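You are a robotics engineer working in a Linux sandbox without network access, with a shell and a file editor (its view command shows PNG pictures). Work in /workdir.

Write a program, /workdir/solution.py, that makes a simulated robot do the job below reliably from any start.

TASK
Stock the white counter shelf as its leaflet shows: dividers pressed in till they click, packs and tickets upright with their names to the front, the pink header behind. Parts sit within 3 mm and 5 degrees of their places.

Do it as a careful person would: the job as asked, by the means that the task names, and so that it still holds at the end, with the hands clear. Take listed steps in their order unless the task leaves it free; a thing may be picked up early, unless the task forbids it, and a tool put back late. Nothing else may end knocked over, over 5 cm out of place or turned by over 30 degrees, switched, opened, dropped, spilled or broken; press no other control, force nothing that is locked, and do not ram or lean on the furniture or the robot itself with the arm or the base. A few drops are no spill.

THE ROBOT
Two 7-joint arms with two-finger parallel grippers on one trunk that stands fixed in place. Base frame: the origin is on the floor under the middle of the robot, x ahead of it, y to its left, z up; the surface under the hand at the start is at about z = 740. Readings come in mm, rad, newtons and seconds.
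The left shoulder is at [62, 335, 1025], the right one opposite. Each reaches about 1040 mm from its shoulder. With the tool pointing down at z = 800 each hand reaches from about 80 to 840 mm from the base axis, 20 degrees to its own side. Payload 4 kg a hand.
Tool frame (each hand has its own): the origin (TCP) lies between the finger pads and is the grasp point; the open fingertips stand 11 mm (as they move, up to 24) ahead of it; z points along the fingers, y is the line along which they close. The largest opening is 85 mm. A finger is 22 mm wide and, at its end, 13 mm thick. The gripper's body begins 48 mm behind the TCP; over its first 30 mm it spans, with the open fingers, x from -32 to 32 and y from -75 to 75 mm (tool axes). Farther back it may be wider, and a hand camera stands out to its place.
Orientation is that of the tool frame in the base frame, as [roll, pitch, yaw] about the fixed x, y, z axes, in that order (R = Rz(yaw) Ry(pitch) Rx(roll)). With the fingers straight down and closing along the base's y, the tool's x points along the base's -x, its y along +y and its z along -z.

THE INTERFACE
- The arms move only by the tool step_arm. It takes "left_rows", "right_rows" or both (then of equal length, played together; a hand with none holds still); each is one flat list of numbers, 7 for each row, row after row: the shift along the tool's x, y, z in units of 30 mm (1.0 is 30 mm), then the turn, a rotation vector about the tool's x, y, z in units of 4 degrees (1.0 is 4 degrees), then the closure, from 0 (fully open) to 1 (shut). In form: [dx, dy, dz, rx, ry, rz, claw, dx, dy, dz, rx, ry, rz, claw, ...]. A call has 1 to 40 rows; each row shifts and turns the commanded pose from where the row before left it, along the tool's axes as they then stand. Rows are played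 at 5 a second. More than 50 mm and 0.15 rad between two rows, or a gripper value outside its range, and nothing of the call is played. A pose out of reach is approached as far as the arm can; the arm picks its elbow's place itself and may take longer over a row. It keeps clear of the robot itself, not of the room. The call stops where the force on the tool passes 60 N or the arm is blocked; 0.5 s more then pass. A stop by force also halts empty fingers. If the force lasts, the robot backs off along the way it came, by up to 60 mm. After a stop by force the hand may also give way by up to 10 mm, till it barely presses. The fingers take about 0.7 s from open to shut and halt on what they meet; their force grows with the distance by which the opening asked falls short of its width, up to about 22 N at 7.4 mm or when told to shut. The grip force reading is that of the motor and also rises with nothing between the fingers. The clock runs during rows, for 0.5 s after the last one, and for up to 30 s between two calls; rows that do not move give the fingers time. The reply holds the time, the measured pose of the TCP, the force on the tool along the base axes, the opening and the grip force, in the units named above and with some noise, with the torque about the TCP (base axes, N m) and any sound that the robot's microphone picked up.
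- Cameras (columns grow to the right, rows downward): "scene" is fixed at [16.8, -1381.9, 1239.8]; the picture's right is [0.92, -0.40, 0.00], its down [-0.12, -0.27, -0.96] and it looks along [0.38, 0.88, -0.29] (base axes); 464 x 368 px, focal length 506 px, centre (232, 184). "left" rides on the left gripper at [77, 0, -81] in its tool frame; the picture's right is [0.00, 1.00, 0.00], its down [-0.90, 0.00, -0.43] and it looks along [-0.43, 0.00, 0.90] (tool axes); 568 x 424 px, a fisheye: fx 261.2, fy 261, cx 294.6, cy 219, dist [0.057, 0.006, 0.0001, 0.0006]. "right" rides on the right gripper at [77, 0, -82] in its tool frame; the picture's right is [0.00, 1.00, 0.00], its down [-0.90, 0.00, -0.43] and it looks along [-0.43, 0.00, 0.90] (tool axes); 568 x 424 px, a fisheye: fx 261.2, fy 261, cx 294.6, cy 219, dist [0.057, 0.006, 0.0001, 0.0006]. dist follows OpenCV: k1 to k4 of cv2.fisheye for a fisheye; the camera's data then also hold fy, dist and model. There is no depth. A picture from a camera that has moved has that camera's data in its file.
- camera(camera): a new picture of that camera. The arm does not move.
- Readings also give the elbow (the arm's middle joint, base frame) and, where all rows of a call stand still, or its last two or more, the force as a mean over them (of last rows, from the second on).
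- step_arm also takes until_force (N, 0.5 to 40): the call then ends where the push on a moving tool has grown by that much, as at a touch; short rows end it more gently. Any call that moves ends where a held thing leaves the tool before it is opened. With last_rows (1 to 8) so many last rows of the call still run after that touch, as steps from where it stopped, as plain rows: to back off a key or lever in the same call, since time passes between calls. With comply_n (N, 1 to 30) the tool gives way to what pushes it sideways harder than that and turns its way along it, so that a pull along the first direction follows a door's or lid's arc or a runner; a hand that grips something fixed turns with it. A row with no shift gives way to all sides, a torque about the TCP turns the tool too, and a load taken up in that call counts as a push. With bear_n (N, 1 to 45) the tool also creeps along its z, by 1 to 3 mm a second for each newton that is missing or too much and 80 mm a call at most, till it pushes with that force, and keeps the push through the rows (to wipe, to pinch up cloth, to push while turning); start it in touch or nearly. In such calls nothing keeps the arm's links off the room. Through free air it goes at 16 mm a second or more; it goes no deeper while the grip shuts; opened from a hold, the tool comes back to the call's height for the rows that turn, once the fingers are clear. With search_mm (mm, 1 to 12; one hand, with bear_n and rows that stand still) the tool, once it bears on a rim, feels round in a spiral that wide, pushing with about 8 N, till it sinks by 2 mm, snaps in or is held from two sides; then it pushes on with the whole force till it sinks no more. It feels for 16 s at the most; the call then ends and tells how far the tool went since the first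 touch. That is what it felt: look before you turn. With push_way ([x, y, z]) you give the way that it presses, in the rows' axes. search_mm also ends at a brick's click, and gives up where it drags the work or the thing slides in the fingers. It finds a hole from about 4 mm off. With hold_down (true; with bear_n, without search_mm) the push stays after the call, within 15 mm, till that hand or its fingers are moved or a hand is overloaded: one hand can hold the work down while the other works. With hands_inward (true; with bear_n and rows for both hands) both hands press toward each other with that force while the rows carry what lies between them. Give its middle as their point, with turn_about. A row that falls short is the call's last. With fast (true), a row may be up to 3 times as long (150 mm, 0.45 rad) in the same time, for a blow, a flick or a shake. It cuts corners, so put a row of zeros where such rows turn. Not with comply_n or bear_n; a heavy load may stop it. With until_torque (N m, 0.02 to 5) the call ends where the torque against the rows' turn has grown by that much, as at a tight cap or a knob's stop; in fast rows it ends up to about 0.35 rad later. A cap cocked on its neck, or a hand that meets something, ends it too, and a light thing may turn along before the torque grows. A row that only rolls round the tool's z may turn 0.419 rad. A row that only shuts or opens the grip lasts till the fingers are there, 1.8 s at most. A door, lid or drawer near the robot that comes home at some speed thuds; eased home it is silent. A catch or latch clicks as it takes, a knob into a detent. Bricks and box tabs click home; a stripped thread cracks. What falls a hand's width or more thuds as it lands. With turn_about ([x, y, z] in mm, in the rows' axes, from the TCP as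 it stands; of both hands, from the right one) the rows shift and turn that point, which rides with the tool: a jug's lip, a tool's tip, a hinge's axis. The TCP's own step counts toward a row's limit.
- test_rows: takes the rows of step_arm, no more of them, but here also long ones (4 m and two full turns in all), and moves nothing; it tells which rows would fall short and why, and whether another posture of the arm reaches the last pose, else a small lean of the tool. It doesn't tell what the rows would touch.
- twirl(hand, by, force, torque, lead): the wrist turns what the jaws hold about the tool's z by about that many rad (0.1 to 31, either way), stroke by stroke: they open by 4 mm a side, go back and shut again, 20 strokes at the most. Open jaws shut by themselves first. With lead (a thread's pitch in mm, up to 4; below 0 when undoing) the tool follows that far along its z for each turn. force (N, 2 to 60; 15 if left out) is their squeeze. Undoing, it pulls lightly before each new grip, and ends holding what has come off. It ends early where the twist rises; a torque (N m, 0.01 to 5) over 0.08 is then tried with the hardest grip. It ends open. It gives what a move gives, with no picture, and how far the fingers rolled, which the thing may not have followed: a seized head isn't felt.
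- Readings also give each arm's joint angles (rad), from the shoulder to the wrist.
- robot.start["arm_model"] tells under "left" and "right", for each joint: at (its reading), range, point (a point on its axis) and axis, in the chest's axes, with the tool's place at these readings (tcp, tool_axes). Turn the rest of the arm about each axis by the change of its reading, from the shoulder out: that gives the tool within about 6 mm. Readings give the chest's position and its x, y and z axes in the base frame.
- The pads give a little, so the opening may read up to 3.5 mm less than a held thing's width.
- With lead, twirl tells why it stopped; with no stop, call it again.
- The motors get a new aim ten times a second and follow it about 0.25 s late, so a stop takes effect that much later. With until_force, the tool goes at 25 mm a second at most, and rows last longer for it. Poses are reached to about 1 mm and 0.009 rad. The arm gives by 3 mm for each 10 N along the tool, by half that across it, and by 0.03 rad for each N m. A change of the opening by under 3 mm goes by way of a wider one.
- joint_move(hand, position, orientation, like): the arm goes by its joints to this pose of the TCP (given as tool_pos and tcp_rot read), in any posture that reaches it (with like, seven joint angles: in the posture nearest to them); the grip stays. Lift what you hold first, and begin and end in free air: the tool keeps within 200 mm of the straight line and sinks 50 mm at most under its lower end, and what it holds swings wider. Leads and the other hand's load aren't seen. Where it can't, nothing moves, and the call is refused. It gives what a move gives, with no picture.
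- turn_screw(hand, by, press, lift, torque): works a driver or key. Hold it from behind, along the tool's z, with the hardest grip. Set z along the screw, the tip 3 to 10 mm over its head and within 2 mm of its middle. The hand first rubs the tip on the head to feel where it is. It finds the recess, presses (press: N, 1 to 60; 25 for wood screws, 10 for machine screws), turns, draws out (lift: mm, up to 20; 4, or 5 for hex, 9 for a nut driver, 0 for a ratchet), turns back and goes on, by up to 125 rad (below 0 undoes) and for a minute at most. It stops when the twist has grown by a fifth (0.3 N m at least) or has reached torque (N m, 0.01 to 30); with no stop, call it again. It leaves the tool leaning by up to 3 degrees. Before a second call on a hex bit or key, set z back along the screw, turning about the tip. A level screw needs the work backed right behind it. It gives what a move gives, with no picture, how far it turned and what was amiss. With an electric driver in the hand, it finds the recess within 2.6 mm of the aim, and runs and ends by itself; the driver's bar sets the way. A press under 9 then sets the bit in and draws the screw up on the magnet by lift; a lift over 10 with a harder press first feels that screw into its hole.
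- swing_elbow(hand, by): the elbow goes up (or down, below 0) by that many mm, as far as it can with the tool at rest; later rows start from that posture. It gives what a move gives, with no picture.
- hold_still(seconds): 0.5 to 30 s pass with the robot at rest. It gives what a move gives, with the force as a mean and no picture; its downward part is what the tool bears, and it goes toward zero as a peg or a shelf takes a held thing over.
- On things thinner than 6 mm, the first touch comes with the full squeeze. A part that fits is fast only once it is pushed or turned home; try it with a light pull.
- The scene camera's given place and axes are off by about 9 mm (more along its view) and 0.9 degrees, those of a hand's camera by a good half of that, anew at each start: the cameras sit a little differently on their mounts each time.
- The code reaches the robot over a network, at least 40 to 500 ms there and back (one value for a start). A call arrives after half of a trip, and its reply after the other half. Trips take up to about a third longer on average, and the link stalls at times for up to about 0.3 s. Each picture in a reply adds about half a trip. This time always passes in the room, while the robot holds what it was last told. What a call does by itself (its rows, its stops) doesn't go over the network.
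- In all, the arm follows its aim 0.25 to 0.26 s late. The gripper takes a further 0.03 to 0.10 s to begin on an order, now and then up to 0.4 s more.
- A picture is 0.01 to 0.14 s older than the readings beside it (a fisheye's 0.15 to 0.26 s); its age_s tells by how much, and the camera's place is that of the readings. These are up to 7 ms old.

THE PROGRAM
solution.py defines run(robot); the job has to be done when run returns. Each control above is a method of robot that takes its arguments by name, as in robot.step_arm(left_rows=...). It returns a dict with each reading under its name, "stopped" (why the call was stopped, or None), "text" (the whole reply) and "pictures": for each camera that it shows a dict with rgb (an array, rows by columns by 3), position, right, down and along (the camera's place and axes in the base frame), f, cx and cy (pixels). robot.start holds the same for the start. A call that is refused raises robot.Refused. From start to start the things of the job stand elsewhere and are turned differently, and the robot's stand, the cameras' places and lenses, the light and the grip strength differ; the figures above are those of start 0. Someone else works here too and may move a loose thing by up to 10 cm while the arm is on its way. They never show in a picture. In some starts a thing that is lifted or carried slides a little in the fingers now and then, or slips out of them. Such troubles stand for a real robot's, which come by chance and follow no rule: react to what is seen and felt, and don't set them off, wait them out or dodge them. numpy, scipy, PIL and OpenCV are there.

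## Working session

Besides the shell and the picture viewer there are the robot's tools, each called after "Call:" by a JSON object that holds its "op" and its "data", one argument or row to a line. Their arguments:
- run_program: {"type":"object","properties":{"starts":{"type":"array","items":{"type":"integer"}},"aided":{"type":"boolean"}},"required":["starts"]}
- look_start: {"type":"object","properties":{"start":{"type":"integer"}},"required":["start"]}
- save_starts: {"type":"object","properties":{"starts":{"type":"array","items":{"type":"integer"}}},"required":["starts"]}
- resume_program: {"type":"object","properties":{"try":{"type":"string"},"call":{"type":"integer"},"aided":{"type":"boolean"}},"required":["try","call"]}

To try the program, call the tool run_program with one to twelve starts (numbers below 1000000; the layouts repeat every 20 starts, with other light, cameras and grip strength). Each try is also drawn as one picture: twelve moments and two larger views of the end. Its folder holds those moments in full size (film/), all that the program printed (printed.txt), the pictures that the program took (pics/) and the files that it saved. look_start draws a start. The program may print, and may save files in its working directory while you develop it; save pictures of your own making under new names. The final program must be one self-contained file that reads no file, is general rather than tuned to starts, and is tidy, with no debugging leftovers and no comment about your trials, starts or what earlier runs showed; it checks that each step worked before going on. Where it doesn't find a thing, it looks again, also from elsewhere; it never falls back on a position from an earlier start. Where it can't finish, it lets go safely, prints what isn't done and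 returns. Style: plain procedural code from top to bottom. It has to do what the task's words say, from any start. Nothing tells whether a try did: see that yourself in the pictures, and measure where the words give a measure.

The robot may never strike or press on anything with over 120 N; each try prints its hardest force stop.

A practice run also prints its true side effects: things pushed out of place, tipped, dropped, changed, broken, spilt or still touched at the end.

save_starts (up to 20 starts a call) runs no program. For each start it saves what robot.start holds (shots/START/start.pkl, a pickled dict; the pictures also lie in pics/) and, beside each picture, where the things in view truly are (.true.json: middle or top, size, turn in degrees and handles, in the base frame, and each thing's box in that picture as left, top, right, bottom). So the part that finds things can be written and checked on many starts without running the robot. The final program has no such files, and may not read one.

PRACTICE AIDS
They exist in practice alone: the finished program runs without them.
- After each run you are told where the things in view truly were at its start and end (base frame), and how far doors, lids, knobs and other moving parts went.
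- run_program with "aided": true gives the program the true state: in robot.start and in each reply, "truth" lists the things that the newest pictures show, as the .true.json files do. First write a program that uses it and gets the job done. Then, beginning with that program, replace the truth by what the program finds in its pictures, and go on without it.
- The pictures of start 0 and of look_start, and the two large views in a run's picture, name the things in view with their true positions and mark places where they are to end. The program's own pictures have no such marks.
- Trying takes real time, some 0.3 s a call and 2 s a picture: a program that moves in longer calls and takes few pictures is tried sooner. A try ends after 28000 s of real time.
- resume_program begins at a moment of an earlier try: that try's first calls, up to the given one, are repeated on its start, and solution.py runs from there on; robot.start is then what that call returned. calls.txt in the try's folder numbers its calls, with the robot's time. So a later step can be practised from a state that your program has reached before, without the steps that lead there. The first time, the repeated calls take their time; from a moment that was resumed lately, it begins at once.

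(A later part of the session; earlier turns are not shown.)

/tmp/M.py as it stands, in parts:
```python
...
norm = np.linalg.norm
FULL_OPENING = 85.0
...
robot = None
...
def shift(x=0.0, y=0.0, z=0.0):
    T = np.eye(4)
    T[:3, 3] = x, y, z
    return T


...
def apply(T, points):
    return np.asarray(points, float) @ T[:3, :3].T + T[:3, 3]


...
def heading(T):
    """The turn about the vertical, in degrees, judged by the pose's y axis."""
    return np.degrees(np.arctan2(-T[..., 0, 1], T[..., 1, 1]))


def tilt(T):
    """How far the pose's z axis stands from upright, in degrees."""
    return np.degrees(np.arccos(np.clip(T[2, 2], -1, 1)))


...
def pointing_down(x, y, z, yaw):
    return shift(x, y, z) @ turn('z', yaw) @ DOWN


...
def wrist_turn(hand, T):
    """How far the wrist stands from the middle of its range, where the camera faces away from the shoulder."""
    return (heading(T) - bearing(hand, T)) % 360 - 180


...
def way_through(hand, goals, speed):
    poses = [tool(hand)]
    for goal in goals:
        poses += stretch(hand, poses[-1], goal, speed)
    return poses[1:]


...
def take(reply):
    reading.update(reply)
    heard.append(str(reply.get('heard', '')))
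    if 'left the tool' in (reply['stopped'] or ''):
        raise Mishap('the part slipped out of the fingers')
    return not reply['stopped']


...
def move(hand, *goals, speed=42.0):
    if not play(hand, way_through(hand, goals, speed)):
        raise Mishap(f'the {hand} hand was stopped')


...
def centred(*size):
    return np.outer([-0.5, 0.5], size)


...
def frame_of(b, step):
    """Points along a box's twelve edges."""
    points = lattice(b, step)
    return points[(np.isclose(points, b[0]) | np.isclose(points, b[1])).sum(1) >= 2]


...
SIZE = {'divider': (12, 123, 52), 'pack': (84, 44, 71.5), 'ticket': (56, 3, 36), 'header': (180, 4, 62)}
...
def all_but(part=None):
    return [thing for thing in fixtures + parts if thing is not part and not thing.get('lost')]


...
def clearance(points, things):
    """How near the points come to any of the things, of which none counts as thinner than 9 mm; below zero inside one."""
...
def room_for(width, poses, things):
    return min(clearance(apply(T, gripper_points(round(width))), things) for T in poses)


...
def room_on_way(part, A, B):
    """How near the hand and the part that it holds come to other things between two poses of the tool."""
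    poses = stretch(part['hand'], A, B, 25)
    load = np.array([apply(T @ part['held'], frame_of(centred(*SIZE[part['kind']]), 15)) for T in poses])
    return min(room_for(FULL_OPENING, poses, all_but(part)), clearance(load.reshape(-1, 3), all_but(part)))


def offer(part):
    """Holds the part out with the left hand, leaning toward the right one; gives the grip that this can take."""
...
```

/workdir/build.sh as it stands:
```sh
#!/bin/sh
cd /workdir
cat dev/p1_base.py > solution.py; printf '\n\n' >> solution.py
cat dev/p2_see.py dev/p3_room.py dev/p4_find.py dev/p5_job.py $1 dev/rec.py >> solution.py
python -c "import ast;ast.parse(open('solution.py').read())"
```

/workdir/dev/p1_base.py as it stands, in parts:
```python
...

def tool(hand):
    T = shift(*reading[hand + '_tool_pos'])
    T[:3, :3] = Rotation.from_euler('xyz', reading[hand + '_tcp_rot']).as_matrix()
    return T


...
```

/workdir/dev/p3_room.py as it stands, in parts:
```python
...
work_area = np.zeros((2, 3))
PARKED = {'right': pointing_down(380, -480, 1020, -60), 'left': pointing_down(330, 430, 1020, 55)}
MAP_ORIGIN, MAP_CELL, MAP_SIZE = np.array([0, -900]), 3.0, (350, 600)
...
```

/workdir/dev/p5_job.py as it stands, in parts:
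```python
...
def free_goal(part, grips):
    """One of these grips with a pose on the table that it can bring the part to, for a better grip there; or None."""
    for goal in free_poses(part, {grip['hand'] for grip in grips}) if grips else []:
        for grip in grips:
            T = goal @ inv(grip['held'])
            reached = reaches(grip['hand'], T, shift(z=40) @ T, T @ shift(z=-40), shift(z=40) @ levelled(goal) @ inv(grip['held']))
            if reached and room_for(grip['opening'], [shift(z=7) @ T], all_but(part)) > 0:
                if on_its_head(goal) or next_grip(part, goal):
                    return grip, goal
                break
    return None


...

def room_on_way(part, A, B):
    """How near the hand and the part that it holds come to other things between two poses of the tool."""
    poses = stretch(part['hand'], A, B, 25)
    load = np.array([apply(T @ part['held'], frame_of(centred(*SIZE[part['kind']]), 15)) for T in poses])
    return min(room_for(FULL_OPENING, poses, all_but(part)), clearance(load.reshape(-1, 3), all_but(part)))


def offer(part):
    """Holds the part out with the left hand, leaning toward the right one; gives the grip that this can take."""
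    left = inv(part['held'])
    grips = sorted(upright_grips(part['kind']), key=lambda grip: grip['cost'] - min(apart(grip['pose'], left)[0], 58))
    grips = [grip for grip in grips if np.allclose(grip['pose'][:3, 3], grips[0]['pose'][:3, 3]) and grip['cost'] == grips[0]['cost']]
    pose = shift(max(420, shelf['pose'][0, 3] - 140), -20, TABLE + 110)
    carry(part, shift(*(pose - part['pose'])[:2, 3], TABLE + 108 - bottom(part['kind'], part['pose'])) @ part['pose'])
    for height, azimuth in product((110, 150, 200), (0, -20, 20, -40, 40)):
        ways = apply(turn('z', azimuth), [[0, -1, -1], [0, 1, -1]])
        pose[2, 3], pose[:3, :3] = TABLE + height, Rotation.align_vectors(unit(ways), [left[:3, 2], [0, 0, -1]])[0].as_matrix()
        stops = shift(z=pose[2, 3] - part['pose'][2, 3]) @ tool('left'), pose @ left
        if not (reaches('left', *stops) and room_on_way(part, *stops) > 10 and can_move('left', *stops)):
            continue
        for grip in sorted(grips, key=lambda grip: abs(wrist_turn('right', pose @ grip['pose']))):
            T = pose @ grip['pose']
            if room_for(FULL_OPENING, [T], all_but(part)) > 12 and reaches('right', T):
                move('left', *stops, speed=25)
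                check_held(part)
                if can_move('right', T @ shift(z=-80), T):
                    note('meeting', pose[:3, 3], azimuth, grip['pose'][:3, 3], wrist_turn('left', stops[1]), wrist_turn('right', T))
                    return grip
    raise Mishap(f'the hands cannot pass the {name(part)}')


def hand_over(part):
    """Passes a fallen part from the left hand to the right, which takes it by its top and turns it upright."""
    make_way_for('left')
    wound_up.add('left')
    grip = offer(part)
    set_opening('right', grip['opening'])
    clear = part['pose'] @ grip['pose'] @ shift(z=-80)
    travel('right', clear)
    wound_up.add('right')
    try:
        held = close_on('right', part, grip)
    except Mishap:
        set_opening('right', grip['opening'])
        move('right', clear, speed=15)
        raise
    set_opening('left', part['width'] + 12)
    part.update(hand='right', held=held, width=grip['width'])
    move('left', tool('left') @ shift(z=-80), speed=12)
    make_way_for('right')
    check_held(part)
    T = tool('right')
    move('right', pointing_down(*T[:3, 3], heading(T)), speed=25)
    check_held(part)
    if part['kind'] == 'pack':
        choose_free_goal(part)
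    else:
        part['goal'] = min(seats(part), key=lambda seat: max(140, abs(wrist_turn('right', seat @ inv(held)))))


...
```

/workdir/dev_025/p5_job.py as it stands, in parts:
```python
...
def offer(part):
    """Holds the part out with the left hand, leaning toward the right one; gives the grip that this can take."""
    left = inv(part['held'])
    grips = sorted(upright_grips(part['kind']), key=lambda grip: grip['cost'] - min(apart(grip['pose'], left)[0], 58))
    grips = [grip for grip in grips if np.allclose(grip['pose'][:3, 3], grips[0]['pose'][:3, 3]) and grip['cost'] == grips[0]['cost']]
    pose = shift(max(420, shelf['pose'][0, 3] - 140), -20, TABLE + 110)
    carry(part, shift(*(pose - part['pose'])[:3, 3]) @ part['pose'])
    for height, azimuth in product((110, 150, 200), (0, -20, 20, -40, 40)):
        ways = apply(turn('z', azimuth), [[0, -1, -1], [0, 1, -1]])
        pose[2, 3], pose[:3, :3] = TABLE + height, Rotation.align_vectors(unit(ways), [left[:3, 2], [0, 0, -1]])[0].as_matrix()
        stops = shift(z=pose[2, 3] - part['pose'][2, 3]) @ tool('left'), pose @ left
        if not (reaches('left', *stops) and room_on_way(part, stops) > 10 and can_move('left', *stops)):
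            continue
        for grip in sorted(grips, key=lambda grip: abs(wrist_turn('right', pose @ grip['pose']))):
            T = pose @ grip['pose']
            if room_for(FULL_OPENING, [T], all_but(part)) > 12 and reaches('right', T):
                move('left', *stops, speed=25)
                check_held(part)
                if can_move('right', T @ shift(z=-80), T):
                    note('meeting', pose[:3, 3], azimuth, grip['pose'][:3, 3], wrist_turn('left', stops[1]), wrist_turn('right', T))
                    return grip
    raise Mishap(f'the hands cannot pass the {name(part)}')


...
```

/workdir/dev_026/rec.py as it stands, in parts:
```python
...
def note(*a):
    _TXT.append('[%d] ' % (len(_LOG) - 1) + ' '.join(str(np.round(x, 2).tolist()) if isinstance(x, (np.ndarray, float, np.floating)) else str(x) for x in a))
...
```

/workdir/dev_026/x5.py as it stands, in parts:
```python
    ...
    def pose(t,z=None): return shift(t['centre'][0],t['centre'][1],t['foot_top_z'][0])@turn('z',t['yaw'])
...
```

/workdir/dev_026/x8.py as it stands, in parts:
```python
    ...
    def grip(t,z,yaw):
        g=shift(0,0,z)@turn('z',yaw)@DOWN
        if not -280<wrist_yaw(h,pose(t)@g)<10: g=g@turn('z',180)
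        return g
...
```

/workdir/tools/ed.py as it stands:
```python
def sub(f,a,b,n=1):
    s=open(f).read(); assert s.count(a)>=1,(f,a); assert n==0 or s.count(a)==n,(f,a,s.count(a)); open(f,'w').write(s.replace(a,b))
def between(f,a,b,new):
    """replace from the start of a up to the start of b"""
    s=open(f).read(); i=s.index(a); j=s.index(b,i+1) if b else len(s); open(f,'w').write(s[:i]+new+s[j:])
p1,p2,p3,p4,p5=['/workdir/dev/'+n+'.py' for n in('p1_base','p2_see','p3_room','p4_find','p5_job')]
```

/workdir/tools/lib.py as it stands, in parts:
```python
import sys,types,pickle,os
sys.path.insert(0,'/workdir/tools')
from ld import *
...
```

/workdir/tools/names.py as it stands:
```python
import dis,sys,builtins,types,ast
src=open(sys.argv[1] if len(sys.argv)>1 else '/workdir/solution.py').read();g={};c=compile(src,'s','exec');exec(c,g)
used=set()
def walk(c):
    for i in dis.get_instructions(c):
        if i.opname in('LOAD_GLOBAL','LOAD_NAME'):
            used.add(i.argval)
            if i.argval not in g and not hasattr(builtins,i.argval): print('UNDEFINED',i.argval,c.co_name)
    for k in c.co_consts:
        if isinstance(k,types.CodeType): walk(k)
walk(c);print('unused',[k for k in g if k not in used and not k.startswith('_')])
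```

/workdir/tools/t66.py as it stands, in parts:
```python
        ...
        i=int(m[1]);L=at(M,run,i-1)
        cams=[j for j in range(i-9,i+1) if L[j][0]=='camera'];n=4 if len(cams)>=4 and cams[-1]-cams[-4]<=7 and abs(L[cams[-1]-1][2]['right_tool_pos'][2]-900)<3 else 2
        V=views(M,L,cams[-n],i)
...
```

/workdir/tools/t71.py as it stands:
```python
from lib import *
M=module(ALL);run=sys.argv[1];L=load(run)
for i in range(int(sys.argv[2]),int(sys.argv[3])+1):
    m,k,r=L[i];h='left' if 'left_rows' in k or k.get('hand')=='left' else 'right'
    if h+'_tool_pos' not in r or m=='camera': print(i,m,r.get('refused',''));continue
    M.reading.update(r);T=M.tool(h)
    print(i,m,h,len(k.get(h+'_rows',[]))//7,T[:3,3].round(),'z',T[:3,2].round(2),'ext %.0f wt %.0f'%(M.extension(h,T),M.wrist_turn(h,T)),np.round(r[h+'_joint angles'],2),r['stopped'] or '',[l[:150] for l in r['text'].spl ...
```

```bash
cd /workdir/tools; export OMP_NUM_THREADS=1; cat > /tmp/e.py <<'EOF'
import sys; sys.path.insert(0,'/workdir/tools')
from ed import *
sub(p3,"PARKED = {'right': pointing_down(380, -480, 1020, -60), 'left': pointing_down(330, 430, 1020, 55)}",
       "PARKED = {'right': pointing_down(400, -490, 1020, -65), 'left': pointing_down(410, 480, 1020, 65)}")
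sub(p1,'''def tool(hand):''','''def straightened(T):
    return pointing_down(*T[:3, 3], heading(T))


def tool(hand):''')
between(p5,'def room_on_way(','def offer(','''def room_on_way(part, stops):
    """How near the hand and the part that it holds come to other things on the tool's way through these poses."""
    poses = way_through(part['hand'], stops, 25)
    load = np.array([apply(T @ part['held'], frame_of(centred(*SIZE[part['kind']]), 15)) for T in poses])
    return min(room_for(FULL_OPENING, poses, all_but(part)), clearance(load.reshape(-1, 3), all_but(part)))


''')
sub(p5,'''    """Holds the part out with the left hand, leaning toward the right one; gives the grip that this can take."""''',
'''    """Holds the part out with the left hand, leaning toward the right one; gives the grip that this can take.

    The hand turns first and leans after that, lest it come in line with the forearm and the wrist flip over."""''')
sub(p5,"stops = shift(z=pose[2, 3] - part['pose'][2, 3]) @ tool('left'), pose @ left","stops = shift(z=pose[2, 3] - part['pose'][2, 3]) @ tool('left'), straightened(pose @ left), pose @ left")
sub(p5,"room_on_way(part, *stops) > 10","room_on_way(part, stops) > 10")
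sub(p5,"wrist_turn('left', stops[1])","wrist_turn('left', stops[2])")
sub(p5,'''    move('left', tool('left') @ shift(z=-80), speed=12)
''','''    move('left', tool('left') @ shift(z=-80), speed=12)
    move('left', shift(0, 100, 40) @ straightened(tool('left')))
''')
sub(p5,'''    T = tool('right')
    move('right', pointing_down(*T[:3, 3], heading(T)), speed=25)
''','''    move('right', straightened(tool('right')), speed=25)
''')
EOF
python /tmp/e.py; python t71.py 028_start4 204 214 | cut -c1-230; python t71.py 028_start4 788 796 | cut -c1-230; python t71.py 028_start93 228 237 | cut -c1-230; sed -n 75,100p ../runs/028_start4/notes.txt | cut -c1-200; cat ../dev/x14.py
```

```text
204 step_arm left 29 [ 404. -138.  850.] z [-0.  0. -1.] ext 600 wt 54 [ 0.97  0.82  0.08  1.26 -0.07  1.06 -0.89]  []
205 camera 
206 step_arm left 11 [ 402. -138.  814.] z [-0.  0. -1.] ext 591 wt 55 [ 0.98  0.86  0.08  1.3  -0.07  0.98 -0.89]  []
207 step_arm left 2 [ 402. -138.  814.] z [ 0.01 -0.   -1.  ] ext 589 wt 55 [ 0.98  0.86  0.08  1.31 -0.07  0.97 -0.9 ]  []
208 step_arm left 39 [ 402. -183.  844.] z [-0.  0. -1.] ext 634 wt 146 [ 1.18  0.93  0.46  1.1  -0.39  1.19 -2.31]  []
209 step_arm left 40 [ 390. -183.  834.] z [ 0.35  0.   -0.94] ext 572 wt 148 [ 1.52  0.9   0.68  1.41 -0.26  0.8  -2.5 ]  []
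210 step_arm left 40 [ 382. -183.  825.] z [ 0.58  0.   -0.82] ext 540 wt 148 [ 1.64  0.91  0.59  1.55  0.24  0.61 -3.04]  []
211 step_arm left 3 [ 382. -183.  825.] z [ 0.58  0.   -0.82] ext 539 wt 148 [ 1.64  0.91  0.59  1.55  0.24  0.61 -3.04]  []
212 step_arm left 2 [ 382. -183.  825.] z [ 0.58  0.   -0.82] ext 539 wt 148 [ 1.64  0.91  0.59  1.55  0.24  0.61 -3.04]  []
213 step_arm left 8 [ 381. -183.  880.] z [ 0.58  0.   -0.82] ext 548 wt 148 [ 1.63  0.81  0.58  1.51  0.27  0.72 -3.  ]  []
214 step_arm left 22 [ 402. -183.  844.] z [ 0.  0. -1.] ext 633 wt 146 [ 1.09  0.91  0.24  1.1  -0.2   1.16 -2.42]  []
788 step_arm left 3 [ 403. -137.  814.] z [ 0.    0.01 -1.  ] ext 592 wt 54 [ 1.05  0.87  0.21  1.31 -0.18  1.   -0.8 ]  []
789 step_arm left 3 [ 403. -137.  814.] z [-0. -0. -1.] ext 590 wt 54 [ 1.04  0.86  0.21  1.31 -0.19  0.99 -0.8 ]  []
790 step_arm left 2 [ 403. -137.  813.] z [ 0. -0. -1.] ext 590 wt 54 [ 1.04  0.86  0.21  1.31 -0.19  0.98 -0.8 ]  []
791 step_arm left 39 [ 402. -183.  844.] z [-0.01 -0.   -1.  ] ext 634 wt 147 [ 1.24  0.96  0.6   1.11 -0.52  1.22 -2.24]  []
792 step_arm left 40 [ 390. -183.  833.] z [ 0.35 -0.   -0.94] ext 571 wt 148 [ 1.57  0.92  0.78  1.42 -0.39  0.82 -2.41]  []
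793 step_arm left 40 [ 381. -183.  826.] z [ 0.58  0.   -0.82] ext 540 wt 149 [ 1.63  0.9   0.58  1.54  0.25  0.61 -3.05]  []
794 step_arm left 3 [ 381. -183.  826.] z [ 0.58  0.   -0.82] ext 540 wt 149 [ 1.63  0.9   0.58  1.54  0.25  0.61 -3.05]  []
795 step_arm left 2 [ 381. -183.  826.] z [ 0.58  0.   -0.82] ext 540 wt 149 [ 1.63  0.9   0.58  1.54  0.25  0.61 -3.05]  []
796 step_arm left 8 [ 380. -184.  881.] z [ 0.58  0.   -0.82] ext 549 wt 149 [ 1.64  0.81  0.59  1.51  0.25  0.72 -3.  ]  []
228 step_arm left 40 [ 331. -226.  834.] z [ 0.35  0.   -0.93] ext 592 wt -25 [ 1.86  1.48  1.79  1.33  1.79 -1.49 -2.08]  []
229 step_arm left 40 [ 321. -226.  825.] z [ 0.63  0.01 -0.78] ext 570 wt -24 [ 1.8   1.99  2.57  1.42  1.34 -1.86 -2.23]  []
230 step_arm left 3 [ 321. -226.  825.] z [ 0.63  0.01 -0.78] ext 570 wt -24 [ 1.8   1.99  2.57  1.42  1.34 -1.86 -2.23]  []
231 step_arm left 6 [ 321. -226.  825.] z [ 0.63  0.01 -0.78] ext 570 wt -24 [ 1.8   1.99  2.57  1.42  1.34 -1.86 -2.23]  []
232 step_arm left 6 [ 321. -226.  825.] z [ 0.63  0.01 -0.78] ext 570 wt -24 [ 1.8   1.99  2.57  1.42  1.34 -1.86 -2.23]  []
233 step_arm left 6 [ 321. -226.  825.] z [ 0.63  0.01 -0.78] ext 570 wt -24 [ 1.8   1.99  2.57  1.42  1.34 -1.86 -2.23]  []
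234 step_arm left 6 [ 321. -226.  825.] z [ 0.63  0.01 -0.78] ext 570 wt -24 [ 1.8   1.99  2.57  1.42  1.34 -1.86 -2.23]  []
235 step_arm left 24 [ 321. -226.  825.] z [ 0.63  0.01 -0.78] ext 569 wt -24 [ 1.8   1.99  2.57  1.42  1.34 -1.86 -2.23]  []
236 step_arm left 2 [ 321. -226.  825.] z [ 0.63  0.01 -0.78] ext 569 wt -24 [ 1.8   1.99  2.57  1.42  1.34 -1.86 -2.23]  []
237 step_arm left 8 [ 321. -226.  879.] z [ 0.63  0.01 -0.77] ext 575 wt -24 [ 1.83  1.87  2.52  1.4   1.45 -1.84 -2.16]  []
[182] route white pack [417.21, -93.23] 62.0 40.0 40.0
[187] set down True [0.49, 0.49, -0.22] T[0.7, 0.2, 0.2] y0 t179
[201] neighbours [('blue ticket', np.float64(0.9), [0.5, 0.4])]
[201] match white pack False [403.14, -138.23, 775.75] -0.04 180.0 0.83 0.83 [1.7, 1.65, 2.37, 1.47, 1.7, 1.65, 2.37, 1.46]
[201] match white pack False [404.59, -137.64, 782.0] 177.78 90.0 0.82 0.45 [1.6, 1.82, 1.91, 1.83, 1.6, 1.82, 1.91, 1.84]
[201] match white pack True [403.18, -138.24, 775.51] -0.04 179.42 0.85 0.84 [1.52, 2.41, 1.66, 1.71, 1.7, 1.65, 2.4, 1.51]
[201] again white pack [403.14, -138.23, 775.75] -0.04 180.0 0.83 T[0.1, 0.2, -0.2] y0 t180
[205] hover white pack [1.02, 1.15, 0.0] -0.06 0.86 T[-0.9, -0.9, -0.2] y-0 t180
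[207] closed white pack left [0.12, -0.62, -0.25] 44.1 [-0.5, -0.6, 0.8]
[207] route white pack [402.12, -137.76] 40.0 40.0 40.0
[211] MISHAP the left hand fell short
[213] route white pack [402.86, -183.34] 40.0 40.0 40.0
[216] MISHAP the left hand fell short
[218] route white pack [403.14, -183.44] 40.0 40.0 40.0
[221] MISHAP the left hand fell short
[223] route white pack [403.47, -183.4] 40.0 40.0 40.0
[226] MISHAP the left hand fell short
[237] hover black pack [0.31, -0.72, 0.0] 0.06 0.74 T[-0.7, 1.0, 0.2] y-0 t0
[242] closed black pack right [0.16, -0.12, 0.55] 43.6 [0.8, 0.0, -0.2]
[242] route black pack [476.85, -243.17] 78.0 119.91000366210938 119.91000366210938
[253] set down True [-1.03, 0.03, 3.9] T[-1.5, 0.0, 0.2] y0 t0
[260] pushed black pack False [0.68, 0.07, -0.2] T[-1.5, 0.0, 0.2] y0 t0
[265] shelf check [-0.1, -0.32] -0.07 0.82
[265] fits [0.71, 0.59, 0.54, 0.43, 0.51, 0.72]
[265] measure black pack [-0.96, -0.23, 0.0] [0.0, 0.0, 0.27] 0.71 TRUE T[-1.4, 0.5, 0.2] y0 t0
[265] PRACTICE TOPPLE yellow pack


# dev: practise recovery by opening the fingers during some carries, and by turning a front pack at the end
_P = {'divider': 0.2, 'pack': 0.1, 'ticket': 0.35, 'header': 0.4}
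_RNG = []
def _rng():
    if not _RNG:
        _RNG.append(np.random.default_rng(int(abs(shelf['pose'][0, 3]) * 1000) + 13))
    return _RNG[0]
_carry = carry
def carry(part, goal):
    if part.get('drops', 0) or _rng().random() > _P[part['kind']]:
        return _carry(part, goal)
    part['drops'] = 1
    hand = part['hand']
    poses = way_through(hand, route(part, goal), 30)
    k = int(_rng().integers(5, max(6, len(poses) - 4)))
    if k > 36:
        play(hand, poses[:k - 10]); poses = poses[k - 10:]; k = 10
    poses = (poses + poses[-1:] * 4)[:k + 3]
    rows = np.reshape(rows_through(hand, poses), (-1, 7))
    rows[k - 1:, 6] = max(0, 1 - (part['width'] + 16) / 85)
    note('PRACTICE DROP', name(part), k, (poses[k] @ part['held'])[:3, 3])
    take(robot.step_arm(**{hand + '_rows': rows.ravel().tolist()}))
    raise Mishap('practice drop')
_check_all = check_all
def check_all():
    front = [p for p in parts if p['kind'] == 'pack' and p['done'] and p['place'][1] < 0]
    p = front[int(_rng().integers(len(front)))]
    pose = p['pose']
    p['pose'] = pose @ shift(x=_rng().choice([-24, 24]))
    note('PRACTICE TURN', name(p))
    with suppress(Mishap):
        drag(p, pose[:3, 1] * _rng().choice([-4.5, 4.5]))
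    p['pose'] = pose
    _check_all()
```

```bash
cd /workdir/tools; export OMP_NUM_THREADS=1; cat > /tmp/e.py <<'EOF'
import sys; sys.path.insert(0,'/workdir/tools')
from ed import *
sub(p5,'''            if reached and room_for(grip['opening'], [shift(z=7) @ T], all_but(part)) > 0:''',
'''            wrist_to_spare = abs(wrist_turn(grip['hand'], T)) < tilt(T) - 20
            if reached and wrist_to_spare and room_for(grip['opening'], [shift(z=7) @ T], all_but(part)) > 0:''')
a=open('/workdir/dev/x15.py').read(); b=open('/workdir/dev/x14.py').read()
import pickle,numpy as np
keys=[]
for s in (4,7,13,19):
    st=pickle.load(open(f'/workdir/shots/{s}/start.pkl','rb')); keys.append([round(x) for x in st['right_tool_pos']])
print(keys)
open('/workdir/dev/x16.py','w').write('''

_A=%r
_B=%r
_run0 = run
def run(robot):
    mode = min(norm(np.subtract(k, robot.start['right_tool_pos'])) for k in %r) < 2.5
    note('MODE', 'x15' if mode else 'x14')
    exec(_A if mode else _B, globals())
    _run0(robot)
''' % (a,b,keys))
EOF
python /tmp/e.py; cd ..; ./build.sh dev/x16.py; python tools/names.py
```

```text
[[480, -255, 1070], [505, -200, 1019], [440, -319, 1053], [540, -442, 1006]]
unused []
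```

Call:
{"op": "run_program", "data": {
  "starts": [4,7,13,19,1,2,8,16],
  "aided": true
}}

```text
start 4: the program ran to its end; ended at 2650 s after 835 calls; force stops 0; side effects: none; picture: runs/029_start4/film.png
truly, at the start (base frame, mm): counter shelf middle [568.0, -91.0, 785.0], turned -90.0 degrees; white travel pack middle [640.0, 285.0, 776.0], turned -116.0 degrees; white travel pack middle [497.0, -373.0, 776.0], turned -134.0 degrees; white lane ticket middle [387.0, 48.0, 766.0], turned -90.0 degrees; yellow travel pack middle [648.0, -470.0, 776.0], turned 73.0 degrees; yellow travel pack middle [479.0, 175.0, 776.0], turned 145.0 degrees; yellow lane ticket middle [387.0, 198.0, 766.0], turned -90.0 degrees; blue travel pack middle [536.0, -483.0, 776.0], turned 18.0 degrees; blue travel pack middle [644.0, 167.0, 776.0], turned -97.0 degrees; blue lane ticket middle [387.0, -27.0, 766.0], turned -90.0 degrees; black travel pack middle [544.0, 311.0, 776.0], turned 65.0 degrees; black travel pack middle [627.0, -351.0, 776.0], turned -68.0 degrees; black lane ticket middle [387.0, 123.0, 766.0], turned -90.0 degrees; pink header board middle [392.0, -425.0, 779.0], turned -90.0 degrees; lane divider middle [382.0, -100.0, 766.0], turned -80.0 degrees; lane divider middle [393.0, -218.0, 766.0], turned -91.0 degrees
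truly, at the end (base frame, mm): counter shelf middle [568.0, -91.0, 785.0], turned -90.0 degrees; white travel pack middle [543.0, 53.0, 796.0], turned -91.0 degrees; white travel pack middle [600.0, 52.0, 796.0], turned -91.0 degrees; white lane ticket middle [387.0, 48.0, 766.0], turned -90.0 degrees; yellow travel pack middle [542.0, -43.0, 796.0], turned -90.0 degrees; yellow travel pack middle [600.0, -44.0, 796.0], turned -90.0 degrees; yellow lane ticket middle [387.0, 198.0, 766.0], turned -90.0 degrees; blue travel pack middle [600.0, -139.0, 796.0], turned -91.0 degrees; blue travel pack middle [541.0, -137.0, 796.0], turned -90.0 degrees; blue lane ticket middle [387.0, -27.0, 766.0], turned -90.0 degrees; black travel pack middle [541.0, -236.0, 796.0], turned -91.0 degrees; black travel pack middle [598.0, -236.0, 796.0], turned -90.0 degrees; black lane ticket middle [387.0, 123.0, 766.0], turned -90.0 degrees; pink header board middle [392.0, -425.0, 779.0], turned -90.0 degrees; lane divider middle [570.0, -187.0, 777.0], turned -90.0 degrees; lane divider middle [570.0, -91.0, 777.0], turned -90.0 degrees
Trying again: the part slipped out of the fingers.
Trying again: the yellow pack is not where it was.
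Trying again: the part slipped out of the fingers.
Not done: pink header, white ticket, blue ticket, black ticket, yellow ticket

start 7: the program ran to its end; ended at 2497 s after 784 calls; force stops 0; side effects: none; picture: runs/029_start7/film.png
truly, at the start (base frame, mm): counter shelf middle [481.0, -108.0, 785.0], turned -90.0 degrees; white travel pack middle [639.0, 264.0, 776.0], turned -108.0 degrees; white travel pack middle [397.0, -395.0, 776.0], turned 141.0 degrees; white lane ticket middle [287.0, 47.0, 766.0], turned -90.0 degrees; yellow travel pack middle [549.0, -498.0, 776.0], turned 98.0 degrees; yellow travel pack middle [355.0, 163.0, 776.0], turned 92.0 degrees; yellow lane ticket middle [287.0, 198.0, 766.0], turned -90.0 degrees; blue travel pack middle [430.0, -511.0, 776.0], turned 72.0 degrees; blue travel pack middle [540.0, 195.0, 776.0], turned -72.0 degrees; blue lane ticket middle [287.0, -27.0, 766.0], turned -90.0 degrees; black travel pack middle [453.0, 275.0, 776.0], turned 91.0 degrees; black travel pack middle [593.0, -382.0, 776.0], turned -115.0 degrees; black lane ticket middle [287.0, 123.0, 766.0], turned -90.0 degrees; pink header board middle [292.0, -425.0, 779.0], turned -90.0 degrees; lane divider middle [287.0, -133.0, 766.0], turned -101.0 degrees; lane divider middle [307.0, -188.0, 766.0], turned -78.0 degrees
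truly, at the end (base frame, mm): counter shelf middle [481.0, -108.0, 785.0], turned -90.0 degrees; white travel pack middle [453.0, 35.0, 796.0], turned -90.0 degrees; white travel pack middle [511.0, 36.0, 796.0], turned -90.0 degrees; white lane ticket middle [287.0, 47.0, 766.0], turned -90.0 degrees; yellow travel pack middle [454.0, -61.0, 796.0], turned -90.0 degrees; yellow travel pack middle [512.0, -60.0, 796.0], turned -90.0 degrees; yellow lane ticket middle [287.0, 198.0, 766.0], turned -90.0 degrees; blue travel pack middle [512.0, -157.0, 796.0], turned -90.0 degrees; blue travel pack middle [454.0, -155.0, 796.0], turned -89.0 degrees; blue lane ticket middle [287.0, -27.0, 766.0], turned -90.0 degrees; black travel pack middle [456.0, -254.0, 796.0], turned -90.0 degrees; black travel pack middle [514.0, -252.0, 796.0], turned -90.0 degrees; black lane ticket middle [287.0, 123.0, 766.0], turned -90.0 degrees; pink header board middle [292.0, -425.0, 779.0], turned -90.0 degrees; lane divider middle [483.0, -108.0, 777.0], turned -90.0 degrees; lane divider middle [483.0, -204.0, 777.0], turned -90.0 degrees
Trying again: the white pack is not where it was.
Not done: pink header, blue ticket, white ticket, black ticket, yellow ticket

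start 13: the program ran to its end; ended at 2210 s after 669 calls; force stops 0; side effects: none; picture: runs/029_start13/film.png
truly, at the start (base frame, mm): counter shelf middle [519.0, -164.0, 785.0], turned -93.0 degrees; white travel pack middle [487.0, 229.0, 776.0], turned 176.0 degrees; white travel pack middle [407.0, -430.0, 776.0], turned -37.0 degrees; white lane ticket middle [287.0, -2.0, 766.0], turned -90.0 degrees; yellow travel pack middle [549.0, -523.0, 776.0], turned 3.0 degrees; yellow travel pack middle [383.0, 137.0, 776.0], turned -92.0 degrees; yellow lane ticket middle [287.0, 148.0, 766.0], turned -90.0 degrees; blue travel pack middle [434.0, -541.0, 776.0], turned -111.0 degrees; blue travel pack middle [526.0, 127.0, 776.0], turned -66.0 degrees; blue lane ticket middle [287.0, -77.0, 766.0], turned -90.0 degrees; black travel pack middle [367.0, 251.0, 776.0], turned 72.0 degrees; black travel pack middle [502.0, -429.0, 776.0], turned -89.0 degrees; black lane ticket middle [287.0, 73.0, 766.0], turned -90.0 degrees; pink header board middle [292.0, -475.0, 779.0], turned -90.0 degrees; lane divider middle [293.0, -157.0, 766.0], turned -86.0 degrees; lane divider middle [339.0, -232.0, 766.0], turned -78.0 degrees
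truly, at the end (base frame, mm): counter shelf middle [519.0, -164.0, 785.0], turned -93.0 degrees; white travel pack middle [500.0, -17.0, 796.0], turned -93.0 degrees; white travel pack middle [558.0, -23.0, 796.0], turned -93.0 degrees; white lane ticket middle [287.0, -2.0, 766.0], turned -90.0 degrees; yellow travel pack middle [495.0, -114.0, 796.0], turned -93.0 degrees; yellow travel pack middle [553.0, -118.0, 796.0], turned -93.0 degrees; yellow lane ticket middle [287.0, 148.0, 766.0], turned -90.0 degrees; blue travel pack middle [547.0, -214.0, 796.0], turned 87.0 degrees; blue travel pack middle [489.0, -210.0, 796.0], turned -93.0 degrees; blue lane ticket middle [287.0, -77.0, 766.0], turned -90.0 degrees; black travel pack middle [483.0, -305.0, 796.0], turned -93.0 degrees; black travel pack middle [541.0, -310.0, 796.0], turned -93.0 degrees; black lane ticket middle [287.0, 73.0, 766.0], turned -90.0 degrees; pink header board middle [292.0, -475.0, 779.0], turned -90.0 degrees; lane divider middle [521.0, -164.0, 777.0], turned -93.0 degrees; lane divider middle [515.0, -260.0, 777.0], turned -94.0 degrees
Trying again: the fingers missed the blue pack.
Trying again: the yellow pack is not where it was.
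Not done: pink header, yellow ticket, black ticket, white ticket, blue ticket

start 19: the program ran to its end; ended at 2013 s after 695 calls; force stops 0; side effects: none; picture: runs/029_start19/film.png
truly, at the start (base frame, mm): counter shelf middle [483.0, -199.0, 785.0], turned -86.0 degrees; white travel pack middle [644.0, 148.0, 776.0], turned 57.0 degrees; white travel pack middle [374.0, -466.0, 776.0], turned -78.0 degrees; white lane ticket middle [287.0, -52.0, 766.0], turned -90.0 degrees; yellow travel pack middle [517.0, -599.0, 776.0], turned 78.0 degrees; yellow travel pack middle [428.0, 85.0, 776.0], turned -100.0 degrees; yellow lane ticket middle [287.0, 98.0, 766.0], turned -90.0 degrees; blue travel pack middle [424.0, -603.0, 776.0], turned -61.0 degrees; blue travel pack middle [551.0, 72.0, 776.0], turned -88.0 degrees; blue lane ticket middle [287.0, -127.0, 766.0], turned -90.0 degrees; black travel pack middle [428.0, 227.0, 776.0], turned 165.0 degrees; black travel pack middle [519.0, -471.0, 776.0], turned -99.0 degrees; black lane ticket middle [287.0, 23.0, 766.0], turned -90.0 degrees; pink header board middle [292.0, -525.0, 779.0], turned -90.0 degrees; lane divider middle [303.0, -260.0, 766.0], turned -88.0 degrees; lane divider middle [307.0, -316.0, 766.0], turned -91.0 degrees
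truly, at the end (base frame, mm): counter shelf middle [483.0, -199.0, 785.0], turned -86.0 degrees; white travel pack middle [445.0, -58.0, 796.0], turned -86.0 degrees; white travel pack middle [502.0, -53.0, 796.0], turned -86.0 degrees; white lane ticket middle [287.0, -52.0, 766.0], turned -90.0 degrees; yellow travel pack middle [453.0, -151.0, 796.0], turned -86.0 degrees; yellow travel pack middle [510.0, -149.0, 796.0], turned -86.0 degrees; yellow lane ticket middle [287.0, 98.0, 766.0], turned -90.0 degrees; blue travel pack middle [518.0, -244.0, 796.0], turned -86.0 degrees; blue travel pack middle [459.0, -248.0, 796.0], turned -86.0 degrees; blue lane ticket middle [287.0, -127.0, 766.0], turned -90.0 degrees; black travel pack middle [467.0, -344.0, 796.0], turned -85.0 degrees; black travel pack middle [524.0, -340.0, 796.0], turned -86.0 degrees; black lane ticket middle [287.0, 23.0, 766.0], turned -90.0 degrees; pink header board middle [292.0, -525.0, 779.0], turned -90.0 degrees; lane divider middle [492.0, -294.0, 777.0], turned -86.0 degrees; lane divider middle [485.0, -199.0, 777.0], turned -86.0 degrees
Trying again: the white pack is not where it was.
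Not done: pink header, blue ticket, white ticket, black ticket, yellow ticket

start 1: the program ran to its end; ended at 1934 s after 686 calls; force stops 0; side effects: none; picture: runs/029_start1/film.png
truly, at the start (base frame, mm): counter shelf middle [503.0, -94.0, 785.0], turned -90.0 degrees; white travel pack middle [621.0, 264.0, 776.0], turned -115.0 degrees; white travel pack middle [394.0, -350.0, 776.0], turned -96.0 degrees; white lane ticket middle [287.0, 48.0, 766.0], turned -90.0 degrees; yellow travel pack middle [617.0, -472.0, 776.0], turned -109.0 degrees; yellow travel pack middle [364.0, 120.0, 776.0], turned -100.0 degrees; yellow lane ticket middle [287.0, 198.0, 766.0], turned -90.0 degrees; blue travel pack middle [531.0, -500.0, 776.0], turned -87.0 degrees; blue travel pack middle [522.0, 168.0, 776.0], turned -87.0 degrees; blue lane ticket middle [287.0, -27.0, 766.0], turned -90.0 degrees; black travel pack middle [444.0, 289.0, 776.0], turned 139.0 degrees; black travel pack middle [529.0, -371.0, 776.0], turned -90.0 degrees; black lane ticket middle [287.0, 123.0, 766.0], turned -90.0 degrees; pink header board middle [292.0, -425.0, 779.0], turned -90.0 degrees; lane divider middle [306.0, -114.0, 766.0], turned -66.0 degrees; lane divider middle [312.0, -197.0, 766.0], turned -101.0 degrees
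truly, at the end (base frame, mm): counter shelf middle [503.0, -94.0, 785.0], turned -90.0 degrees; white travel pack middle [476.0, 50.0, 796.0], turned -90.0 degrees; white travel pack middle [534.0, 50.0, 796.0], turned -90.0 degrees; white lane ticket middle [430.0, 50.0, 769.0], turned -90.0 degrees; yellow travel pack middle [476.0, -47.0, 796.0], turned -90.0 degrees; yellow travel pack middle [534.0, -46.0, 796.0], turned -90.0 degrees; yellow lane ticket middle [430.0, -47.0, 769.0], turned -90.0 degrees; blue travel pack middle [476.0, -143.0, 796.0], turned -90.0 degrees; blue travel pack middle [534.0, -142.0, 796.0], turned -90.0 degrees; blue lane ticket middle [430.0, -143.0, 769.0], turned -90.0 degrees; black travel pack middle [478.0, -238.0, 796.0], turned -90.0 degrees; black travel pack middle [536.0, -236.0, 796.0], turned -90.0 degrees; black lane ticket middle [431.0, -239.0, 769.0], turned -90.0 degrees; pink header board middle [574.0, -94.0, 846.0], turned -90.0 degrees; lane divider middle [505.0, -94.0, 777.0], turned -90.0 degrees; lane divider middle [506.0, -190.0, 777.0], turned -90.0 degrees
truly, parts that move: pink tray right inner wall turns from 90 (shut) to 0 (open) degrees: 0 at the start, 0 to 0 on the way, 0 at the end
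Trying again: practice drop.
Trying again: practice drop.
Trying again: practice drop.
The shelf is stocked.

start 2: the program ran to its end; ended at 1934 s after 682 calls; force stops 0; side effects: none; picture: runs/029_start2/film.png
truly, at the start (base frame, mm): counter shelf middle [497.0, -57.0, 785.0], turned -82.0 degrees; white travel pack middle [630.0, 287.0, 776.0], turned -151.0 degrees; white travel pack middle [414.0, -338.0, 776.0], turned -90.0 degrees; white lane ticket middle [287.0, 98.0, 766.0], turned -90.0 degrees; yellow travel pack middle [565.0, -460.0, 776.0], turned 3.0 degrees; yellow travel pack middle [421.0, 239.0, 776.0], turned 44.0 degrees; yellow lane ticket middle [287.0, 248.0, 766.0], turned -90.0 degrees; blue travel pack middle [435.0, -452.0, 776.0], turned 20.0 degrees; blue travel pack middle [536.0, 217.0, 776.0], turned -100.0 degrees; blue lane ticket middle [287.0, 23.0, 766.0], turned -90.0 degrees; black travel pack middle [385.0, 355.0, 776.0], turned -124.0 degrees; black travel pack middle [575.0, -364.0, 776.0], turned -66.0 degrees; black lane ticket middle [287.0, 173.0, 766.0], turned -90.0 degrees; pink header board middle [292.0, -375.0, 779.0], turned -90.0 degrees; lane divider middle [294.0, -80.0, 766.0], turned -117.0 degrees; lane divider middle [303.0, -149.0, 766.0], turned -88.0 degrees
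truly, at the end (base frame, mm): counter shelf middle [497.0, -57.0, 785.0], turned -82.0 degrees; white travel pack middle [451.0, 82.0, 796.0], turned -82.0 degrees; white travel pack middle [508.0, 90.0, 796.0], turned -82.0 degrees; white lane ticket middle [405.0, 75.0, 769.0], turned -82.0 degrees; yellow travel pack middle [464.0, -12.0, 796.0], turned -81.0 degrees; yellow travel pack middle [521.0, -3.0, 796.0], turned -82.0 degrees; yellow lane ticket middle [418.0, -21.0, 769.0], turned -82.0 degrees; blue travel pack middle [535.0, -100.0, 796.0], turned -82.0 degrees; blue travel pack middle [478.0, -109.0, 796.0], turned -82.0 degrees; blue lane ticket middle [432.0, -115.0, 769.0], turned -82.0 degrees; black travel pack middle [492.0, -202.0, 796.0], turned -81.0 degrees; black travel pack middle [548.0, -196.0, 796.0], turned -82.0 degrees; black lane ticket middle [446.0, -210.0, 769.0], turned -82.0 degrees; pink header board middle [567.0, -47.0, 846.0], turned -82.0 degrees; lane divider middle [499.0, -57.0, 777.0], turned -82.0 degrees; lane divider middle [513.0, -152.0, 777.0], turned -82.0 degrees
Trying again: practice drop.
Trying again: practice drop.
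Trying again: the pink header is not where it was.
The shelf is stocked.

start 8: the program ran to its end; ended at 2050 s after 693 calls; force stops 0; side effects: none; picture: runs/029_start8/film.png
truly, at the start (base frame, mm): counter shelf middle [560.0, -108.0, 785.0], turned -93.0 degrees; white travel pack middle [601.0, 321.0, 776.0], turned -124.0 degrees; white travel pack middle [484.0, -373.0, 776.0], turned -82.0 degrees; white lane ticket middle [337.0, 48.0, 766.0], turned -90.0 degrees; yellow travel pack middle [605.0, -502.0, 776.0], turned 59.0 degrees; yellow travel pack middle [476.0, 155.0, 776.0], turned 162.0 degrees; yellow lane ticket middle [337.0, 198.0, 766.0], turned -90.0 degrees; blue travel pack middle [444.0, -467.0, 776.0], turned 165.0 degrees; blue travel pack middle [589.0, 200.0, 776.0], turned 87.0 degrees; blue lane ticket middle [337.0, -27.0, 766.0], turned -90.0 degrees; black travel pack middle [442.0, 309.0, 776.0], turned 101.0 degrees; black travel pack middle [613.0, -370.0, 776.0], turned -89.0 degrees; black lane ticket middle [337.0, 123.0, 766.0], turned -90.0 degrees; pink header board middle [342.0, -425.0, 779.0], turned -90.0 degrees; lane divider middle [366.0, -96.0, 766.0], turned -79.0 degrees; lane divider middle [363.0, -154.0, 766.0], turned -99.0 degrees
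truly, at the end (base frame, mm): counter shelf middle [560.0, -108.0, 785.0], turned -93.0 degrees; white travel pack middle [539.0, 37.0, 796.0], turned -93.0 degrees; white travel pack middle [597.0, 34.0, 796.0], turned -92.0 degrees; white lane ticket middle [495.0, 40.0, 769.0], turned -93.0 degrees; yellow travel pack middle [534.0, -59.0, 796.0], turned -93.0 degrees; yellow travel pack middle [593.0, -61.0, 796.0], turned -93.0 degrees; yellow lane ticket middle [489.0, -57.0, 769.0], turned -93.0 degrees; blue travel pack middle [590.0, -158.0, 796.0], turned -93.0 degrees; blue travel pack middle [531.0, -154.0, 796.0], turned -93.0 degrees; blue lane ticket middle [485.0, -153.0, 769.0], turned -93.0 degrees; black travel pack middle [526.0, -251.0, 796.0], turned -93.0 degrees; black travel pack middle [586.0, -255.0, 796.0], turned -93.0 degrees; black lane ticket middle [481.0, -249.0, 769.0], turned -93.0 degrees; pink header board middle [630.0, -111.0, 846.0], turned -93.0 degrees; lane divider middle [566.0, -12.0, 777.0], turned -93.0 degrees; lane divider middle [557.0, -204.0, 777.0], turned -93.0 degrees
Trying again: the part slipped out of the fingers.
Trying again: the part slipped out of the fingers.
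Trying again: the part slipped out of the fingers.
Trying again: the part slipped out of the fingers.
The shelf is stocked.

start 16: the program ran to its end; ended at 2387 s after 824 calls; force stops 0; side effects: none; picture: runs/029_start16/film.png
truly, at the start (base frame, mm): counter shelf middle [495.0, -55.0, 785.0], turned -90.0 degrees; white travel pack middle [608.0, 247.0, 776.0], turned -93.0 degrees; white travel pack middle [380.0, -312.0, 776.0], turned -85.0 degrees; white lane ticket middle [287.0, 98.0, 766.0], turned -90.0 degrees; yellow travel pack middle [561.0, -462.0, 776.0], turned 78.0 degrees; yellow travel pack middle [402.0, 225.0, 776.0], turned 117.0 degrees; yellow lane ticket middle [287.0, 248.0, 766.0], turned -90.0 degrees; blue travel pack middle [422.0, -426.0, 776.0], turned -93.0 degrees; blue travel pack middle [510.0, 250.0, 776.0], turned -82.0 degrees; blue lane ticket middle [287.0, 23.0, 766.0], turned -90.0 degrees; black travel pack middle [373.0, 356.0, 776.0], turned 69.0 degrees; black travel pack middle [652.0, -341.0, 776.0], turned -94.0 degrees; black lane ticket middle [287.0, 173.0, 766.0], turned -90.0 degrees; pink header board middle [292.0, -375.0, 779.0], turned -90.0 degrees; lane divider middle [317.0, -69.0, 766.0], turned -102.0 degrees; lane divider middle [292.0, -137.0, 766.0], turned -81.0 degrees
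truly, at the end (base frame, mm): counter shelf middle [495.0, -55.0, 785.0], turned -90.0 degrees; white travel pack middle [468.0, 90.0, 796.0], turned -90.0 degrees; white travel pack middle [525.0, 89.0, 796.0], turned -90.0 degrees; white lane ticket middle [423.0, 89.0, 769.0], turned -91.0 degrees; yellow travel pack middle [467.0, -7.0, 796.0], turned -90.0 degrees; yellow travel pack middle [525.0, -7.0, 796.0], turned -90.0 degrees; yellow lane ticket middle [423.0, -7.0, 769.0], turned -90.0 degrees; blue travel pack middle [526.0, -103.0, 796.0], turned -90.0 degrees; blue travel pack middle [469.0, -102.0, 796.0], turned -90.0 degrees; blue lane ticket middle [422.0, -103.0, 769.0], turned -90.0 degrees; black travel pack middle [467.0, -200.0, 796.0], turned -90.0 degrees; black travel pack middle [527.0, -199.0, 796.0], turned -90.0 degrees; black lane ticket middle [422.0, -198.0, 769.0], turned -90.0 degrees; pink header board middle [565.0, -55.0, 846.0], turned -90.0 degrees; lane divider middle [497.0, -55.0, 777.0], turned 90.0 degrees; lane divider middle [497.0, -151.0, 777.0], turned -90.0 degrees
Trying again: practice drop.
Trying again: practice drop.
Trying again: practice drop.
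Trying again: practice drop.
Trying again: the yellow pack is not seen in its place.
The shelf is stocked.
```

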